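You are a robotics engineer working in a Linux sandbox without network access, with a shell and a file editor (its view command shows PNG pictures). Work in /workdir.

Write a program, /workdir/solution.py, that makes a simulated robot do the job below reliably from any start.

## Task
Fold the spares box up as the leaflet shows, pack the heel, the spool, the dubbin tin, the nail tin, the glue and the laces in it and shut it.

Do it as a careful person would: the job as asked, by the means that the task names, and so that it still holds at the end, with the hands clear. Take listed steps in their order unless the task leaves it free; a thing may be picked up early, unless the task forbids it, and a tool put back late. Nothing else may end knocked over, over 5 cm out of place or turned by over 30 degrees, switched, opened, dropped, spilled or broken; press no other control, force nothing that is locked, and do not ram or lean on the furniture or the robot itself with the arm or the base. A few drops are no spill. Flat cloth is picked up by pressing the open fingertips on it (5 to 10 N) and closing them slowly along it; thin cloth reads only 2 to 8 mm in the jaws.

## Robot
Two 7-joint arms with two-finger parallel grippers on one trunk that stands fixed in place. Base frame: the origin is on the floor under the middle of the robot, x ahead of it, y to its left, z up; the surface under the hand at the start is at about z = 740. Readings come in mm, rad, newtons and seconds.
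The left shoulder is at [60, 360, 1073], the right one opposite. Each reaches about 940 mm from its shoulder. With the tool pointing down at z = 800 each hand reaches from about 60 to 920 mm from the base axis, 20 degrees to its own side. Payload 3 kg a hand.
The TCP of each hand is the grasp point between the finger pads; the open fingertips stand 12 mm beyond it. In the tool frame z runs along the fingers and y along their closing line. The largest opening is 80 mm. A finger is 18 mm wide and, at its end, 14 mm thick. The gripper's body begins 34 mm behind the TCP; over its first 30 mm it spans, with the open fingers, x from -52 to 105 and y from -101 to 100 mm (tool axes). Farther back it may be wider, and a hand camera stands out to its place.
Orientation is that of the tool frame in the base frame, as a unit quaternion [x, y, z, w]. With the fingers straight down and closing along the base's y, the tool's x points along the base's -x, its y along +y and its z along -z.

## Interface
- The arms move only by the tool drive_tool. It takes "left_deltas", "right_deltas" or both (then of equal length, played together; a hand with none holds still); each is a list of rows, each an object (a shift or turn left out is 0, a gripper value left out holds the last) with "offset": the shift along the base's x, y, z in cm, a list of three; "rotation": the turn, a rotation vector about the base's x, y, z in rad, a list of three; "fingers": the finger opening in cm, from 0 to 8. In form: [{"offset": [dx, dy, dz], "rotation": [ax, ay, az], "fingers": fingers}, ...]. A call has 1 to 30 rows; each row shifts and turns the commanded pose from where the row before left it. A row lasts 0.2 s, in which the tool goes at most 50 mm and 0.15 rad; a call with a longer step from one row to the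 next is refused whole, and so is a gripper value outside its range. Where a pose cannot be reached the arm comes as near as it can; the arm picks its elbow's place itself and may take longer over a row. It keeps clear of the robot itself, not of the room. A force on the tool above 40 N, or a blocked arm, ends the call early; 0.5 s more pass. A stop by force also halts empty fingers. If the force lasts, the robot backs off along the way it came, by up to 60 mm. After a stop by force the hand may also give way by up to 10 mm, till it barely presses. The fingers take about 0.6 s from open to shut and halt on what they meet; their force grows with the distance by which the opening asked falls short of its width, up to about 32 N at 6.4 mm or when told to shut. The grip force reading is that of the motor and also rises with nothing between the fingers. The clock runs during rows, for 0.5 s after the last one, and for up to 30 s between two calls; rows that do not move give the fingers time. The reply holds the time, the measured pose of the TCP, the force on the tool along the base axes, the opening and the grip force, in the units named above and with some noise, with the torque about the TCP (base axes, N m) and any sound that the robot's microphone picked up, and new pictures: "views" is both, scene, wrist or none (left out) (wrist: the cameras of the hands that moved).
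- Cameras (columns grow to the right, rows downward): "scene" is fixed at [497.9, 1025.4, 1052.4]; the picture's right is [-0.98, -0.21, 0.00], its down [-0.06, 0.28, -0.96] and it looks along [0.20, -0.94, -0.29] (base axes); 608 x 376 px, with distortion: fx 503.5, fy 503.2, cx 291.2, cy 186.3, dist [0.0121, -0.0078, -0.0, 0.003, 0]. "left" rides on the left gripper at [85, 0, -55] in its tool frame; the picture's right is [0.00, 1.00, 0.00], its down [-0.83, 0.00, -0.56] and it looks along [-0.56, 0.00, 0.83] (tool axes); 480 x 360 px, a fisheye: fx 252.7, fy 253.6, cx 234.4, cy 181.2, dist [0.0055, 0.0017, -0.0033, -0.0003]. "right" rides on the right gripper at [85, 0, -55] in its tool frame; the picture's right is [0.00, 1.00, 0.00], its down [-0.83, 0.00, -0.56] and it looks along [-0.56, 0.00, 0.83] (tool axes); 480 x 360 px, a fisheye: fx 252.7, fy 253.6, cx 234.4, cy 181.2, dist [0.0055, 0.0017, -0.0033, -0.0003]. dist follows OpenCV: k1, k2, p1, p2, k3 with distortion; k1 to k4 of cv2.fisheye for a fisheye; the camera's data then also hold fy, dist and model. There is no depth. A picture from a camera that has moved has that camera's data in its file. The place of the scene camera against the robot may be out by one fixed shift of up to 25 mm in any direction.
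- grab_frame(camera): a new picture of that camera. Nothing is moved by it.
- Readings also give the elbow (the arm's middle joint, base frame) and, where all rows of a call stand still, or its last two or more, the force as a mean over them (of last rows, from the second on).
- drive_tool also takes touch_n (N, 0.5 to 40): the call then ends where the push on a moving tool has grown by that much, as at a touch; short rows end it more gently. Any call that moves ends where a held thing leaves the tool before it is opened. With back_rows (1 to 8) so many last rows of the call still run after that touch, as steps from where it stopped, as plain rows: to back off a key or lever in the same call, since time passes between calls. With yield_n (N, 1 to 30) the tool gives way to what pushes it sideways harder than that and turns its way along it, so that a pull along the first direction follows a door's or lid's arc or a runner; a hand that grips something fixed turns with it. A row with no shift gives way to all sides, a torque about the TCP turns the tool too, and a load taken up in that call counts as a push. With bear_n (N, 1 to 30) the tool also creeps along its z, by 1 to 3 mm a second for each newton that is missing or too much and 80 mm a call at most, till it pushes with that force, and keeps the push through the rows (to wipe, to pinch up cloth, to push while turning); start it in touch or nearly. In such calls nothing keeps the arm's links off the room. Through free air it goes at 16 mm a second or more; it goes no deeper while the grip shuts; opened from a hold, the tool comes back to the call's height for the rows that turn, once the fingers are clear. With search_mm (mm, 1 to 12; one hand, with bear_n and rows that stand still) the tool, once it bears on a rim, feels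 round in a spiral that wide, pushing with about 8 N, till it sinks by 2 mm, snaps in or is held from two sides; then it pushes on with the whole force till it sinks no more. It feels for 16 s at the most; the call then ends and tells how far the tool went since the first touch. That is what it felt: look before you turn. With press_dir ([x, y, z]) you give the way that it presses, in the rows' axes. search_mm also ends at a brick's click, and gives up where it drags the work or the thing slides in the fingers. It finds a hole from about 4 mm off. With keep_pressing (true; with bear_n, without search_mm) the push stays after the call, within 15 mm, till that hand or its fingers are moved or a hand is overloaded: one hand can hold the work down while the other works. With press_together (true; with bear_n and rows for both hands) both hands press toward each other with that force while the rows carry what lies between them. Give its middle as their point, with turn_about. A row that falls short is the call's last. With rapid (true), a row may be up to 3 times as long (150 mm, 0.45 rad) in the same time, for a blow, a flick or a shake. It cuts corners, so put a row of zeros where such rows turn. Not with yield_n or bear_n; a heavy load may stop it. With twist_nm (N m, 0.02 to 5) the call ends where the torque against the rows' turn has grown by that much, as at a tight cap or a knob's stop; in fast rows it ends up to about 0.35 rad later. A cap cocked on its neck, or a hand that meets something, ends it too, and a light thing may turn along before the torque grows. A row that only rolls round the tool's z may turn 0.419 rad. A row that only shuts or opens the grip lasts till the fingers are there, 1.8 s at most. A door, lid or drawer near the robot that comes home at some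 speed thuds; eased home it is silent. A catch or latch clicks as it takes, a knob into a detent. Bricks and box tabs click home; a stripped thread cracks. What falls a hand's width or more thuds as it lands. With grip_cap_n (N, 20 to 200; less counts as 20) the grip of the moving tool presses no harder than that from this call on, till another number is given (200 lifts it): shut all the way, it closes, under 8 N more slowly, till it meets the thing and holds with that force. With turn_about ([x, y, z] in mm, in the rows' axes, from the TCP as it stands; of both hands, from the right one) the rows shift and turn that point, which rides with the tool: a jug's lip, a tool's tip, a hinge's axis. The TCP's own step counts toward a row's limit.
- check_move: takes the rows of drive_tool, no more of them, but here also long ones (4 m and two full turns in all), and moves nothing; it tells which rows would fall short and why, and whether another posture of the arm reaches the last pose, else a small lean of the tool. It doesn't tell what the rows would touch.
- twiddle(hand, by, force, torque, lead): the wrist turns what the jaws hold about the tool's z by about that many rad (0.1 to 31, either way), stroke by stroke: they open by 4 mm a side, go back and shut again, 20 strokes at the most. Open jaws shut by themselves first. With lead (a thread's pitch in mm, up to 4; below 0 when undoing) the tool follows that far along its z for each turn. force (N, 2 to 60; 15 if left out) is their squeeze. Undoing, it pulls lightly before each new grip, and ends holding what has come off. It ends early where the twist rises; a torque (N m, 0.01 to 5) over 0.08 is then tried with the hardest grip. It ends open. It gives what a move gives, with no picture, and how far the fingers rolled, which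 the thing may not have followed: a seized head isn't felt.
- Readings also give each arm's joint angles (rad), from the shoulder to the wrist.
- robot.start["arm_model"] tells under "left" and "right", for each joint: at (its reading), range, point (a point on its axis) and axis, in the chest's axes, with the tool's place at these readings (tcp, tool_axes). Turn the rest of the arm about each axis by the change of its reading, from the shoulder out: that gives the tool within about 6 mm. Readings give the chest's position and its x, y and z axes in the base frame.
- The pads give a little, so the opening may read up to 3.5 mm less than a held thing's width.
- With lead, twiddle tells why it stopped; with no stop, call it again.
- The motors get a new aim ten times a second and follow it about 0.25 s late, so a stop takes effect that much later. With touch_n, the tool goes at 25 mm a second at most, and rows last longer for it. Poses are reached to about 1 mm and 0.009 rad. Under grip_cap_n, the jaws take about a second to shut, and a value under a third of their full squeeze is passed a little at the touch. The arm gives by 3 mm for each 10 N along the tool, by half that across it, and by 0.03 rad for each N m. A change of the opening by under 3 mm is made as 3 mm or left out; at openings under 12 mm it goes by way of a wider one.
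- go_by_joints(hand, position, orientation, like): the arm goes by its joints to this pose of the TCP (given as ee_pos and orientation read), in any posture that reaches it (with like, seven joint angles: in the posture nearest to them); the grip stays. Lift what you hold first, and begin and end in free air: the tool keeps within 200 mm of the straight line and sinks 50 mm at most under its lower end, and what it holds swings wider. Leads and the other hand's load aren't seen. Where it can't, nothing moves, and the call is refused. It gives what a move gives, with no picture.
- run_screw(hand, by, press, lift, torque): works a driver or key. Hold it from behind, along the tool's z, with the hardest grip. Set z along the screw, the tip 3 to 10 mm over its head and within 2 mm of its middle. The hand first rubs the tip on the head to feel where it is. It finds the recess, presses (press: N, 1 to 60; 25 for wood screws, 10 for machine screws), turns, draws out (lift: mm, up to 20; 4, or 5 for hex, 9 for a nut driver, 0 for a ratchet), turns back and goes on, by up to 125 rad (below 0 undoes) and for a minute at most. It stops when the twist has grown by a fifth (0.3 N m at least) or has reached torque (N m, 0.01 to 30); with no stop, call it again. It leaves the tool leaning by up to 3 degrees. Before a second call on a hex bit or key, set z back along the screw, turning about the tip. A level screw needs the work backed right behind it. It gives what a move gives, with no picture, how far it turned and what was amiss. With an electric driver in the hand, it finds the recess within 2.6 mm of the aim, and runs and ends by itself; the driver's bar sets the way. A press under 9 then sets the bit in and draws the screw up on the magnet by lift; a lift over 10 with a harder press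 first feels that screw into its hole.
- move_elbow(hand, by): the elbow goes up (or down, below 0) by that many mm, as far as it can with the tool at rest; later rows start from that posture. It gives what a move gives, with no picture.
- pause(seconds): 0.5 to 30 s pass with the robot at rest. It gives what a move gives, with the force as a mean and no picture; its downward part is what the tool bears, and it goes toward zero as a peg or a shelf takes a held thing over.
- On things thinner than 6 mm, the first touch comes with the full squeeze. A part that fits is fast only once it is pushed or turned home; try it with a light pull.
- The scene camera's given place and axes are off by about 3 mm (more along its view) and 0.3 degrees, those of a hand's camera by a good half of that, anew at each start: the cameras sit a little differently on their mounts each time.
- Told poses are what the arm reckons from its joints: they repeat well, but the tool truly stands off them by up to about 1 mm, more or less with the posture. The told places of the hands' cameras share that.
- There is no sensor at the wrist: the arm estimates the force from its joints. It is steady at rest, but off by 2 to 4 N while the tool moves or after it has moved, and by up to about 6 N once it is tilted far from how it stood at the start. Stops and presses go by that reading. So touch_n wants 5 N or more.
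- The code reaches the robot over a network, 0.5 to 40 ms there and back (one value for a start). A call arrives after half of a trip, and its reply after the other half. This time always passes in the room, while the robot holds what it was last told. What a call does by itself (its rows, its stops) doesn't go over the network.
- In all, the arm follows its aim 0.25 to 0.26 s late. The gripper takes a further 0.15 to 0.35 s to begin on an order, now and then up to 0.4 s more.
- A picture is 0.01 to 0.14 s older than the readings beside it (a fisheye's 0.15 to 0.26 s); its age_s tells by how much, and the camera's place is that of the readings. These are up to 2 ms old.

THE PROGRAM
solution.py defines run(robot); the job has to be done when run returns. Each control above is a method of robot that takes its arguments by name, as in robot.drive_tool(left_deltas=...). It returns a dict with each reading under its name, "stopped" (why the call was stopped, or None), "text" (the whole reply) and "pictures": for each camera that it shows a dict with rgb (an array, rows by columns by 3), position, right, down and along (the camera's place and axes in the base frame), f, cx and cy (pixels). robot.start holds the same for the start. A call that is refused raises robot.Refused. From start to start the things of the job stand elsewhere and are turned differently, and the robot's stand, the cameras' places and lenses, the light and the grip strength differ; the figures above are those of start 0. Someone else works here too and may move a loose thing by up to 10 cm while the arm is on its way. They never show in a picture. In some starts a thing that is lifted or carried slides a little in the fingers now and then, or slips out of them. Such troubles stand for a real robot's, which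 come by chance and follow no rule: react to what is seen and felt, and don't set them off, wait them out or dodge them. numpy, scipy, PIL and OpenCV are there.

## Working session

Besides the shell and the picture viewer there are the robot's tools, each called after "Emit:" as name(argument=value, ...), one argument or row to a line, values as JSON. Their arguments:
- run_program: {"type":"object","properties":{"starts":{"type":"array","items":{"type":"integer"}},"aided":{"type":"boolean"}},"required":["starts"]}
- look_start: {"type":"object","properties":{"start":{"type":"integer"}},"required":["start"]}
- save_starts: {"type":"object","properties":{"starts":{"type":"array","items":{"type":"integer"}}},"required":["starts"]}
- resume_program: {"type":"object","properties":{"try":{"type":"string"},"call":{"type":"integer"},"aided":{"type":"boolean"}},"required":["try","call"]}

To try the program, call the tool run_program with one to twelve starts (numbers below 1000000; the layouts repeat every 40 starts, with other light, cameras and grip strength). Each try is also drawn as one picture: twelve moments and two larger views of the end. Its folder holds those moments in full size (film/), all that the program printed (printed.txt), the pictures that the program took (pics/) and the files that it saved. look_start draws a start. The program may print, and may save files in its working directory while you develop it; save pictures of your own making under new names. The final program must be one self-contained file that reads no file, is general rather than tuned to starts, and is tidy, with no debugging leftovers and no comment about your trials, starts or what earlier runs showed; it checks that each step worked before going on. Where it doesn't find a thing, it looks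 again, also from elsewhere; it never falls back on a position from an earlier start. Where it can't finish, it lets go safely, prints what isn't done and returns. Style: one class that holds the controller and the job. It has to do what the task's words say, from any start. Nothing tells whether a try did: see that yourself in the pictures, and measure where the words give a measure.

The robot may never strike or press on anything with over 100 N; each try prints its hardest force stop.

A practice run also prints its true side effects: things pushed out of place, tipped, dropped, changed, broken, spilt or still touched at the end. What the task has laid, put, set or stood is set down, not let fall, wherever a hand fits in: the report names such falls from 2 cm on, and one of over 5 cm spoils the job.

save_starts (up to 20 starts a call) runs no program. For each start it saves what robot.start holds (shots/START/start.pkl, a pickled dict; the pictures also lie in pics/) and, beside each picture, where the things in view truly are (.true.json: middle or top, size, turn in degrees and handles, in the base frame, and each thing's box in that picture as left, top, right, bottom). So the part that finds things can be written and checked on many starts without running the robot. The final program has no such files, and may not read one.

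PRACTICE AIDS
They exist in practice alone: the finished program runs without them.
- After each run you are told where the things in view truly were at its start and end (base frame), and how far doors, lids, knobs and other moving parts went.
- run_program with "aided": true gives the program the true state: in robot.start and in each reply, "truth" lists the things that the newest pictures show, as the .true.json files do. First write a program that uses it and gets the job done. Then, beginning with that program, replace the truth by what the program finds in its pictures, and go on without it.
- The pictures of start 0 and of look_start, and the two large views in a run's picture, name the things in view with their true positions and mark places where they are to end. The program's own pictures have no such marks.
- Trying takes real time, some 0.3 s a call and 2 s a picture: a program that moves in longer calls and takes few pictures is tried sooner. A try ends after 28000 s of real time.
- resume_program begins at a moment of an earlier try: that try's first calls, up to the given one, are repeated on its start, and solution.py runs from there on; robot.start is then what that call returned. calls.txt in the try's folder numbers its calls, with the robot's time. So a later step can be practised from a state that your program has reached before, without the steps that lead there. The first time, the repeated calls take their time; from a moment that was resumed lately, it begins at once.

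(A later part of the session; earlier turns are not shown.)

```bash
cd /workdir && cat job.py
```

```text
    # Handling the spares

    def best_grasp(self, name):
        """The roomiest grasp of a spare that the arm reaches: its heading, its lean, its base-frame pose and its width."""
        place, yaw = self.places[name]
        outline = np.array(SPARES[name][0], float)
        others = [footprint(other, *where) for other, where in self.places.items() if other != name]
        if self.shape['inner wall'] > 70:
            others.append(self.origin + rim(both_halves([(110, 84), (110, -84)]))[0] @ self.axes.T)
        others = np.vstack(others + [UNDER_SHOULDER])
        inward = (UNDER_SHOULDER - place) / np.linalg.norm(UNDER_SHOULDER - place)
        beyond = max(np.linalg.norm(UNDER_SHOULDER - place) - REACH, 0)
        options = []
        for twist in range(0, 360, 15 if len(outline) > len(HEEL) else 90):
            heading = (yaw + twist + 60) % 360 - 60
            width = np.ptp(outline @ vec(-sin(twist), cos(twist)))
            along = turn(Z, heading)[:, 0]
            lean = np.degrees(np.arcsin(min(beyond / (WRIST * abs(along @ inward) + 1e-6), 1)))
            if heading > 200 or lean > 28:
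                continue
            grip = place + Z * (SPARES[name][1][1] / 2 + 11.5)
            axes = posture(heading, lean, along * np.sign(along @ inward))
            room = np.linalg.norm(others[:, None] - np.vstack(finger_prints(place, heading, width)), axis=2).min() - 4
            hull = grip + HAND_HULL @ axes.T
            room = min(room, *(-cv2.pointPolygonTest(self.leaflet, (x - 0.5 * (z - TABLE), y), True) - 8 for x, y, z in hull))
            merit = min(room, 8) + 3 * (lean < 1 and width < 52) - 0.1 * lean - 0.01 * abs(heading - 90)
            options.append((merit, heading, lean, (grip, axes), width))
        if not options:
            raise RuntimeError(f'the {name} is out of reach')
        return max(options, key=lambda option: option[0])[1:]

    def pick(self, name):
        """Grasps a spare and lifts it just clear of the others. Gives the grasp's heading and whether it suits the box."""
        self.sight(name)
        heading, lean, pose, width = self.best_grasp(name)
        pose = self.to_box(pose)
        self.travel({RIGHT: shifted(pose, 26 * Z)}, height=110, jaws=min(width + 16, 80))
        if self.move(RIGHT, pose, pace=5, touch_n=8):
            raise RuntimeError(f'a finger landed on something beside the {name}')
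        self.stay(RIGHT, 4, jaws=0, grip_cap_n=22)
        if self.opening(RIGHT) < 12:
            raise RuntimeError(f'the {name} was not between the fingers')
        self.holding = name
        self.shift(RIGHT, 30 * Z, pace=15)
        return heading, lean < 1 and width < 52

    def carry(self, *poses):
        self.move(RIGHT, *poses, pace=30)
        if self.opening(RIGHT) < 12:
            raise RuntimeError(f'the {self.holding} slipped out')

    def set_down(self, pose, yaw):
        """Lowers the held spare till it stands, lets go and lifts the hand."""
        self.carry(shifted(pose, 13 * Z))
        self.shift(RIGHT, -15 * Z, pace=3, touch_n=6)
        self.places[self.holding] = self.to_base(pose)[0] * (1, 1, 0) + TABLE * Z, yaw
        self.holding = None
        self.stay(RIGHT, 2, jaws=min(self.opening(RIGHT) + 9, 80))
        self.shift(RIGHT, 100 * Z)

    def work_area(self, *goals):
        """The distance of each cell of the map from where the blank and the fingers pass on the way to goals and at the last."""
        swept = both_halves([(168, 350), (168, -175), (115, -175), (115, -203)])
        worked = both_halves([(220, 350), (220, -110), (170, -185), (115, -185), (115, -210), (25, -210), (25, -295)])
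        stops = [(self.shape['x'], self.shape['y'], self.shape['yaw'])] + [(*goal, 0) for goal in goals]
        stations = [(swept, station) for leg in zip(stops, stops[1:]) for station in np.linspace(*leg, 17)] + [(worked, stops[-1])]
        return distance_from(fill(MAP.shape[:2], [cell_of(np.array(outline) @ turn(Z, yaw)[:2, :2].T + (x, y)) for outline, (x, y, yaw) in stations]))

    def parking_place(self, name, yaw, width, keep_off):
        """A free patch for a spare, toward the table's end, that leaves finger room for it and for its neighbours."""
        others = [other for other in self.places if other != name]
        taken = [footprint(other, *self.places[other]) for other in others]
        reserved = []
        for other in others:
            with suppress(RuntimeError):
                heading, _, (place, _), other_width = self.best_grasp(other)
                reserved += finger_prints(place, heading, other_width)
        taken, reserved = (fill(MAP.shape[:2], map(cell_of, outlines)) for outlines in (taken, reserved))
        distance = np.linalg.norm(MAP - UNDER_SHOULDER, axis=2)
        spots = MAP[(keep_off > 45) & (distance > 330) & (distance < REACH - 30) & (MAP[..., 1] > -420) & (MAP[..., 1] < -130)][::3]
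        room = np.min([sample(distance_from(mask), cell_of(spots[:, None] + points)).min(axis=1) for mask, points in
                       ((taken | reserved | self.clutter, footprint(name, 0, yaw)), (taken, np.vstack(finger_prints(0, 90, width))))], axis=0)
        if room.max() < 3:
            raise RuntimeError(f'there is no room to put the {name} aside')
        cost = 0.5 * spots[:, 1] + 0.2 * np.linalg.norm(spots - self.places[name][0], axis=1) + 3 * np.maximum(14 - room, 0) + 100 * np.maximum(6 - room, 0)
        return spots[np.argmin(cost)]

    def park(self, name, heading, keep_off):
        """Sets the held spare down out of the way, turned as it will lie in the box."""
        yaw = self.places[name][1] + 90 - heading
        spot = self.parking_place(name, yaw, self.opening(RIGHT), keep_off)
        here, axes = self.pose(RIGHT)
        there = self.to_box((spot, axes))[0] + here[2] * Z, turn(Z, 90 - heading) @ axes
        self.carry(there)
        self.set_down(shifted(there, -30 * Z), yaw)

    def persist(self, action, tries=4):
        """Runs an action again, after drawing the hands back, as long as it is cut short."""
        for remaining in reversed(range(tries)):
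            try:
                return action()
            except RuntimeError:
                if not remaining:
                    raise
                if self.opening(RIGHT) < 12:
                    self.holding = None
                self.withdraw()

    def clear_work_area(self, goals):
        """Moves the spares that lie on the blank or in its way aside."""
        keep_off = self.work_area(*goals)

        def in_the_way(name):
            return sample(keep_off, cell_of(footprint(name, *self.places[name]))[None]).min() < 7

        def move_aside(name):
            self.park(name, self.pick(name)[0], keep_off)
            self.sight(name)
            if in_the_way(name):
                raise RuntimeError(f'the {name} is still in the way')

        for name in SPARES:
            if name not in self.places:
                self.sight(name)
        for name in sorted(filter(in_the_way, SPARES), key=lambda each: self.places[each][0][1]):
            self.persist(lambda: move_aside(name))

    def pack(self, name):
        """Carries a spare low over the table, over the wall and down to its place in the box."""
        _, (_, height), slot, yaw = SPARES[name]
        heading, suits = self.pick(name)
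        if not suits:
            self.park(name, heading, self.work_area(self.origin[:2] + (0, 90)))
            heading, _ = self.pick(name)
        start, axes = self.pose(RIGHT)
        goal = vec(*slot, height / 2 + 11.5 + CARD), posture(yaw)
        outside = [point for point in np.linspace(start, vec(*slot, start[2]), 30) if abs(point[0]) > 175 or point[1] < -150]
        gate = outside[-1] if outside else start
        self.carry((gate, goal[1] if outside else axes), (gate + 36 * Z, goal[1] if outside else axes), (vec(*slot, start[2] + 36), goal[1]))
        self.set_down(goal, self.places[name][1] + yaw - heading)
        self.sight(name)
        place = self.to_box((self.places[name][0], np.eye(3)))[0]
        if np.linalg.norm(place[:2] - slot) > 12:
            raise RuntimeError(f'the {name} is not in its place')

    # Folding

    def step(self, what, action, expected, done):
        """Does a step and looks at the box, up to three times, till done says that the step has worked."""
        for _ in range(3):
            try:
                action()
            except RuntimeError as trouble:
                print(f'While trying to {what}: {trouble}')
                self.withdraw()
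            self.locate(expected)
            if done(self.shape):
                return
        raise RuntimeError(f"couldn't {what}")

    def hold_down(self, hand, spot):
        """Pins the bottom to the table with shut fingertips, the hand leaning to its own side."""
        self.travel({hand: at(vec(*spot, 14), posture(-90 * SIDE[hand], 20, V * SIDE[hand]))}, jaws=0)
        self.shift(hand, -25 * Z, pace=3, touch_n=5)
        self.press(hand, 18)

    def clamp_ears(self, on_ear):
        """Sets a pad on the end face of each ear and squeezes. Gives each hand's height error and the squeeze in mm."""
        self.travel({hand: shifted(on_ear(hand, 0, -4.5), 6 * Z) for hand in SIDE}, jaws=50)
        lift = {}
        for hand in SIDE:
            beside = on_ear(hand, 0, -4.5)
            on_table = self.move(hand, shifted(beside, -4 * Z), pace=2, touch_n=5)
            lift[hand] = Z * (max((self.pose(hand)[0] - beside[0])[2], -0.6) + 0.1 if on_table else -2.0)
        self.drive({hand: [shifted(on_ear(hand, 0, -4.5), lift[hand])] for hand in SIDE}, pace=8, rest=2)
        idle, squeeze = self.force(LEFT) - self.force(RIGHT), 3.0
        while squeeze < 13:
            self.drive({hand: [shifted(on_ear(hand, 0, squeeze), lift[hand])] for hand in SIDE}, pace=2.5, rest=2)
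            missing = 15 - (self.force(LEFT) - self.force(RIGHT) - idle) @ V / 2
            if missing < 1.5:
                return lift, squeeze
            squeeze += min(missing / 2.5, 3)
        raise RuntimeError('the pads found no edge to bite on')

    def peel_ears(self, su, goal):
        """Clamps one side's ears between both hands, takes the blank to goal and lifts the ears' ends by friction."""
        names = {hand: f"{'near' if su < 0 else 'far'} {'back' if side > 0 else 'front'} ear" for hand, side in SIDE.items()}
        begin = {hand: self.shape[name] * (self.shape[name] > 5) for hand, name in names.items()}

        def on_ear(hand, angle, squeeze):
            out = V * SIDE[hand]
            return pad(arc(vec(su * 144, 0, 1.5) + out * 83.3, out, max(angle, begin[hand]), EAR - squeeze), out, 50)

        lift, squeeze = self.clamp_ears(on_ear)

        def ways(angles):
            return {hand: [shifted(on_ear(hand, angle, squeeze), lift[hand]) for angle in angles] for hand in SIDE}

        self.drive(ways([4]), pace=2.5)
        if np.linalg.norm(self.origin[:2] - goal) > 5 or abs(self.shape['yaw']) > 2:
            stations = [(self.origin + (vec(*goal, TABLE) - self.origin) * share, turn(Z, self.shape['yaw'] * (1 - share)))
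                        for share in np.linspace(0, 1, 9)[1:]]
            self.drive({hand: [self.to_box((origin + axes @ way[0][0], axes @ way[0][1])) for origin, axes in stations]
                        for hand, way in ways([4]).items()}, pace=8, swing=0.03, rest=1)
            self.origin, self.axes = stations[-1]
            self.shape.update(x=goal[0], y=goal[1], yaw=0.0)
        self.drive(ways(np.linspace(5, 38, 26)), rest=3)
        self.drive({hand: [shifted(self.pose(hand), V * side * 28)] for hand, side in SIDE.items()}, pace=8)

    def fold_ears(self, hand):
        """Wedges the fingers under the ears on the hand's side and folds them far over, so that they spring back upright."""
        sv, holder = SIDE[hand], LEFT if hand == RIGHT else RIGHT
        out = V * sv
        self.hold_down(holder, (0, -30 * sv))
        for su, name in ((-1, 'near'), (1, 'far')):
            if self.shape[f"{name} {'back' if sv > 0 else 'front'} ear"] > 75:
                continue

            def ways(angles):
                return [wedge(vec(su * 133, 83.3 * sv, 1.5), out, EAR - np.interp(angle, (14, 45), (1, 0)), -90 * sv, angle, 12,
                              np.interp(angle, (12, 30, 70), (4, 9, 18))) for angle in angles]

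            self.travel({hand: shifted(ways([12])[0], out * 8)}, height=110, jaws=0)
            self.move(hand, *ways((12, 20, 30, 40, 50, 60, 70, 78)), pace=6)
            self.move(hand, *ways(np.linspace(89, 165, 8)), pace=10, rest=20 if sv > 0 else 2)
            self.move(hand, *ways(np.linspace(148, 80, 5)), pace=14)
            self.shift(hand, out * 20 + 60 * Z)
        self.travel({hand: at(vec(0, 240 * sv, 150), posture(-45 * sv))})

    def raise_side(self, su):
        """Starts a side by pushing on its ear's edge, then wedges it upright."""
        hand, out = LEFT if su > 0 else RIGHT, U * su
        self.hold_down(*((RIGHT, (-20, 0)) if su > 0 else (LEFT, (25, 35))))

        def on_ear(angle, gap=0):
            edge = arc(vec(su * 111.5, su * 81, 1.5), out, angle, 50.5 + gap, -np.interp(angle, (0, 60), (25, 35)))
            return at(edge + out * FINGER, posture(0, 12, V * su))

        def under(angle):
            return wedge(vec(su * 111.5, su * 45, 1.5), out, 52.7, 0, angle, np.interp(angle, (40, 90), (18, 10)), np.interp(angle, (18, 60), (8, 12)))

        self.travel({hand: on_ear(0, 10)}, height=120, jaws=0)
        self.move(hand, *map(on_ear, np.linspace(0, 60, 11)), pace=6, rest=2)
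        self.move(hand, on_ear(40, 10), on_ear(20, 25), pace=12)
        self.move(hand, shifted(under(18), out * 12 + 25 * Z), shifted(under(18), out * 8))
        self.move(hand, *map(under, (18, 25, 30, 40, 50, 60, 70, 78, 85, 92, 96)), pace=6, rest=10)
        self.shift(hand, out * 50, pace=12)
        self.travel({hand: at(vec(su * 100, su * 240, 150), posture(-45 * su))})

    def raise_front(self):
        """Tilts the blank by an ear to get the fingers under the front's end, and pushes the front wall upright."""
        crease, grip = vec(0, -86.5, 1.5), arc(vec(111.5, 81, 1.5), U, self.shape['far side'], 32, -38)

        def tilted(angle):
            corner, axes = vec(-108, -197, 0), turn(vec(-0.1, 1, 0), -angle)
            return corner + axes @ (grip - corner), axes @ posture(0)

        self.travel({LEFT: tilted(0)}, jaws=30)
        self.stay(LEFT, 3, jaws=0, grip_cap_n=200)
        self.move(LEFT, *map(tilted, (7, 14, 21)), pace=8)
        self.travel({RIGHT: flank(vec(0, -208, 20), -V, -90, 50)}, jaws=0)
        self.shift(RIGHT, 26 * V, pace=8)
        self.move(LEFT, *map(tilted, (14, 7, 2)), pace=6)
        self.stay(LEFT, 3, jaws=30)
        self.hold_down(LEFT, (25, 35))
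        self.move(RIGHT, *(wedge(crease, -V, 109, -90, *point) for point in ((16, 50, 14), (22, 45, 17), (30, 38, 22))), pace=5)
        self.move(RIGHT, *(flank(arc(crease, -V, angle, radius), -V, -90, lean) for angle, radius, lean in
                           ((35, 80, 35), (50, 75, 35), (70, 73, 28), (85, 73, 20), (96, 73, 15))), pace=8, rest=16)
        self.shift(RIGHT, -75 * V + 10 * Z, pace=12)
        self.shift(RIGHT, -30 * V + 60 * Z)

    def close_sides(self):
        """Drags both sides upright by an ear each, and leaves the left hand's body bearing on the back ears."""
        def on_back_ear(angle, up):
            return at(arc(vec(110.5, 86, 1.5), U, angle, 50.5, -38.5) + up * Z, posture(-90, np.clip(92 - angle, 0, 22), U), vec(0, 72, -34))

        def on_front_ear(angle, up):
            return at(arc(vec(-110.5, -84, 1.5), -U, angle, 50.5, -38.5) + up * Z, posture(90, 20, -U), vec(0, 3, 12))

        self.travel({LEFT: on_back_ear(45, 5)}, height=120, jaws=0)
        self.travel({RIGHT: on_front_ear(45, 5)}, height=120, jaws=0)
        for angles in ((45, 50, 55, 60), (65, 70, 75), (80, 86, 92)):
            self.drive({LEFT: [on_back_ear(angle, np.interp(angle, (45, 50, 80, 92), (2, -2, -3.5, -2.5))) for angle in angles],
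                        RIGHT: [on_front_ear(angle, np.interp(angle, (45, 50, 70, 92), (2, -1.5, -2, 1))) for angle in angles]},
                       pace=4, swing=0.04, rest=2)
        self.press(LEFT, 20)
        self.shift(RIGHT, -10 * U + 25 * Z, pace=10)
        self.move(RIGHT, (vec(-83, -120, 105), self.pose(RIGHT)[1]), (vec(-60, -205, 125), posture(60)))

    def roll_front(self):
        """Rolls the inner wall over the front ears, squeezes it to the front wall and presses its tabs home."""
        def inner_finger(v, z, opening, lean):
            return *at(vec(0, v, z), posture(0, lean, -V), TIP + V * opening / 2), opening

        def outer_finger(opening, lean):
            return *at(vec(0, -88.5, 22), posture(0, lean, -V), TIP - V * opening / 2), opening

        self.close_sides()
        self.travel({RIGHT: inner_finger(-190, 66, 50, 12)[:2]}, height=125, jaws=50, grip_cap_n=200)
        self.move(RIGHT, *(inner_finger(*point) for point in
                           ((-135, 72, 50, 12), (-105, 84, 50, 12), (-80, 88, 52, 12), (-54, 80, 56, 10), (-37, 62, 56, 6), (-36, 47, 54, 2))), pace=6)
        self.move(RIGHT, *(inner_finger(*point) for point in ((-44, 34, 45, 0), (-53, 29, 36, -2), (-59, 27, 28.5, -3))), pace=3, rest=2)
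        for opening, lean in ((22, -2), (17, 1), (12, 4)):
            self.move(RIGHT, outer_finger(opening, lean), pace=1.5, swing=0.02, rest=1)
        self.stay(RIGHT, 2, jaws=0)
        for lean in (8, -6, 0) * 4:
            self.move(RIGHT, outer_finger(self.opening(RIGHT) - 1, lean)[:2], pace=1.5, swing=0.03, rest=2)
            if self.opening(RIGHT) < 10:
                break
        self.move(RIGHT, outer_finger(9, 0)[:2], swing=0.03, rest=2)
        self.shift(RIGHT, -10 * Z, pace=1.5, touch_n=20)
        self.stay(RIGHT, 3, jaws=40)
        self.shift(RIGHT, 50 * Z)
        self.stay(RIGHT, 3, jaws=0)
        self.move(RIGHT, at(vec(0, -78, 64), posture(0, 10, -V)))
        self.shift(RIGHT, -14 * Z, pace=2, touch_n=20)
        self.move(RIGHT, at(vec(0, -90, 110), posture(0)), at(vec(0, -200, 150), posture(0)))

    def pinch_front(self, yaw, goal):
        """Takes the tray by its front wall and slides it to goal."""
        self.travel({RIGHT: (vec(0, -83, 40), posture(yaw))}, jaws=36)
        self.stay(RIGHT, 3, jaws=0, grip_cap_n=200)
        if self.opening(RIGHT) < 5:
            raise RuntimeError('the front wall is not between the fingers')
        self.shift(RIGHT, self.axes.T @ (vec(*goal, TABLE) - self.origin), pace=12, rest=1)
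        self.origin = vec(*goal, TABLE)
        self.shape.update(x=goal[0], y=goal[1])

    def let_front_go(self):
        self.stay(RIGHT, 3, jaws=36)
        self.shift(RIGHT, 90 * Z)

    def loosen_lid(self):
        """Draws the tray to the middle, tips it to get under the lid, and creases the back wall so that the lid floats."""
        def tipped(angle):
            edge, axes = vec(0, -88, 0), turn(U, angle)
            return edge + axes @ (vec(0, -83, 40) - edge), axes @ posture(0)

        def under(share):
            return wedge(arc(arc(BACK_CREASE, V, 37 * share, WALL), V, 64 * share, LID), V, TUCK, -90, 70 * share, 35, 22)

        self.pinch_front(0, (self.work_place()[0], 0))
        self.move(RIGHT, tipped(7), tipped(14), swing=0.03, rest=2)
        self.travel({LEFT: shifted(under(0.15), 35 * V)}, height=120, jaws=0)
        self.move(LEFT, under(0.15), pace=10)
        self.move(RIGHT, tipped(7), tipped(0), swing=0.03, rest=2)
        self.move(LEFT, *map(under, np.linspace(0.23, 1, 10)), pace=10, rest=17)
        self.move(LEFT, *map(under, np.linspace(0.88, 0.3, 6)), pace=15)
        self.shift(LEFT, 70 * V - 10 * Z, pace=15)
        self.let_front_go()

    def fold_tuck(self, hand, crease, out, yaw, most, spot, holder_axes):
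        """Puts the fingers under a wing or the flap of the floating lid, pins the lid and folds that tuck over to most."""
        holder = LEFT if hand == RIGHT else RIGHT

        def ways(angles):
            return [wedge(crease, out, TUCK, yaw, angle, np.interp(angle, (40, 100), (25, 15)), np.interp(angle, (25, 70), (12, 14))) for angle in angles]

        under = flank(crease + out * (TUCK - 7) + 17 * sin(25) * Z, out, yaw, 25)
        self.travel({hand: shifted(under, out * 22 + 3 * Z)}, height=120, jaws=0)
        self.move(hand, under, pace=8)
        self.travel({holder: at(vec(*spot, 45), holder_axes)}, height=110, jaws=0)
        self.move(holder, at(vec(*spot, 6), holder_axes), pace=5)
        self.press(holder, 18)
        self.move(hand, *ways((30, 35, 40, 50, 60, 70, 78)), pace=5)
        self.move(hand, *ways(np.linspace(78, most, 8)[1:]), pace=9, rest=22)
        self.move(hand, *ways(np.linspace(most, 70, 6)[1:]), pace=14)
        self.shift(hand, out * 15 + 70 * Z)
        self.release(holder)
        self.shift(holder, 70 * Z)

    def raise_back(self):
        """Slides the tray well onto the table and stands the back wall up, the right hand holding the tray."""
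        self.pinch_front(180, (max(self.origin[0], self.table_edge + 135), 0))
        self.travel({LEFT: shifted(under_lid(11, 0, 35, 20), 45 * V)}, height=230, jaws=0)
        self.move(LEFT, *(under_lid(*point) for point in
                          ((11, 0, 35, 20), (20, 5, 35, 20), (30, 10, 35, 20), (40, 13, 35, 20), (50, 15, 35, 22), (60, 17, 32, 22),
                           (70, 18, 28, 22), (80, 19, 25, 22), (90, 20, 22, 22))), pace=10, rest=15)
        self.move(LEFT, under_lid(70, 12, 28, 22), under_lid(50, 5, 35, 22), pace=15)
        self.shift(LEFT, 50 * V, pace=15)
        self.let_front_go()

    def shut(self):
        """The left hand brings the lid down while the right holds the box, then tucks the springy flap in, which keeps it shut."""
        self.travel({RIGHT: at(vec(0, -78, 76), posture(90, 53, -V))}, jaws=60)
        self.shift(RIGHT, -20 * Z, pace=3, touch_n=5)
        self.press(RIGHT, 18)
        now = self.shape['back wall'] + self.shape['lid']
        way = [(11, 0, 40, 12), (30, 2, 40, 12), (45, 5, 40, 14), (60, 8, 35, 20), (75, 10, 30, 24), (90, 18, 30, 24)]
        way = way[max(sum(point[0] + point[1] < now for point in way) - 1, 0):] + [(90, 30, 30, 24), (90, 42, 30, 24)]
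        self.travel({LEFT: shifted(under_lid(*way[0]), 45 * V)}, height=270, jaws=0)
        self.move(LEFT, *(under_lid(*point) for point in way), pace=12)
        self.move(LEFT, *(on_lid(46, 137, yaw, 30) for yaw in (-90, -60, -30, 0)), on_lid(40, 120, 0, 33, 40), on_lid(38, 110, 0, 33, 80),
                  on_lid(35, 60, 0, 33, 80), astride(32, 8), astride(28, 6), astride(28), pace=8, rest=2)
        self.shift(RIGHT, 9 * Z, rest=1)
        self.release(RIGHT, -45 * V)
        start = on_flap(28, 40)
        self.move(RIGHT, (vec(0, -135, start[0][2]), start[1]), start)
        way = ((28, 55), (28, 70), (28, 85), (27, 106), (22, 106), (17, 106), (15, 107, 25), (13, 107, 20), (11, 107, 16))
        self.drive({LEFT: [astride(point[0]) for point in way], RIGHT: [on_flap(*point) for point in way]}, pace=3, rest=2)
        self.shift(RIGHT, -40 * V + 10 * Z, pace=10)
        self.move(LEFT, *map(astride, (7, 3, -1, -4)), pace=3, rest=10)
        self.shift(LEFT, 8 * V + 5 * Z, pace=3)
        self.shift(LEFT, 10 * V + 20 * Z, pace=4)
        self.shift(LEFT, 100 * V + 140 * Z)

    # The job

    def work_place(self):
        """Where the box is folded: both arms reach all its panels there, clear of the leaflet."""
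        return min(np.clip(self.table_edge + 160, 526, 560), self.leaflet[:, 0].min() - 240), 110.0

    def fold_box(self):
        x, y = self.work_place()
        backed = max(x, self.table_edge + 152)
        goals = (backed, y - 1.5 * max(backed - 606, 0)), (x, y)
        self.clear_work_area(goals)
        self.locate({})
        for su, name, goal in zip((-1, 1), ('near', 'far'), goals):
            ears = [f'{name} front ear', f'{name} back ear']
            self.step(f'lift the {name} ears', lambda: self.peel_ears(su, goal), dict.fromkeys(ears, 14),
                      lambda shape: min(shape[ear] for ear in ears) > 9)
        for hand, end in ((RIGHT, 'front'), (LEFT, 'back')):
            ears = [f'near {end} ear', f'far {end} ear']
            self.step(f'fold the {end} ears', lambda: self.fold_ears(hand), dict.fromkeys(ears, 90),
                      lambda shape: min(shape[ear] for ear in ears) > 75)
        for su, name in ((1, 'far side'), (-1, 'near side')):
            self.step(f'raise the {name}', lambda: self.raise_side(su), {name: 53}, lambda shape: shape[name] > 44)
        self.step('raise the front wall', self.raise_front, {'front wall': 48, 'wall top': 2},
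                  lambda shape: shape['front wall'] > 35)
        self.step('lock the front wall', self.roll_front, TRAY,
                  lambda shape: min(shape[name] for name in ('front wall', 'near side', 'far side')) > 80)
        self.shape.update(TRAY)
        self.settled.update(TRAY)
        self.step('loosen the lid', self.loosen_lid, {'back wall': 15, 'lid': 0}, lambda shape: shape['back wall'] + shape['lid'] > 8)
        for name, rests, tuck in (('near wing', 95, (RIGHT, vec(-107, 250, 1.5), -U, 0, 172, (40, 215), posture(0, 20, U))),
                                  ('far wing', 95, (LEFT, vec(107, 245, 1.5), U, 0, 172, (-40, 190), posture(-90, 25, -V))),
                                  ('flap', 60, (LEFT, vec(0, 303, 1.5), V, -90, 105, (0, 200), posture(90, 25, -V)))):
            self.step(f'fold the {name}', lambda: self.fold_tuck(*tuck), {name: rests, 'lid': 0}, lambda shape: shape[name] > rests - 10)
            self.settled.add(name)
        self.step('raise the back wall', self.raise_back, {'back wall': 43, 'lid': 6}, lambda shape: shape['back wall'] > 28)

    def run(self):
        stages = [('find the things', self.survey), ('fold the box', self.fold_box)]
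        stages += [(f'pack the {name}', lambda name=name: self.persist(lambda: self.pack(name))) for name in SPARES]
        stages += [('look at the box', lambda: self.locate({})),
                   ('shut the box', lambda: self.step('shut the lid', self.shut, {'back wall': 88, 'lid': 93, 'flap': 86},
                                                      lambda shape: shape['back wall'] > 80 and shape['back wall'] + shape['lid'] > 172))]
        for index, (_, stage) in enumerate(stages):
            try:
                stage()
            except (RuntimeError, self.robot.Refused) as trouble:
                print(f"Stopped: {trouble}. Not done: {', '.join(what for what, _ in stages[index:])}.")
                self.withdraw()
                return
        print('The box is folded, packed and shut.')


def run(robot):
    BoxPacker(robot).run()
```

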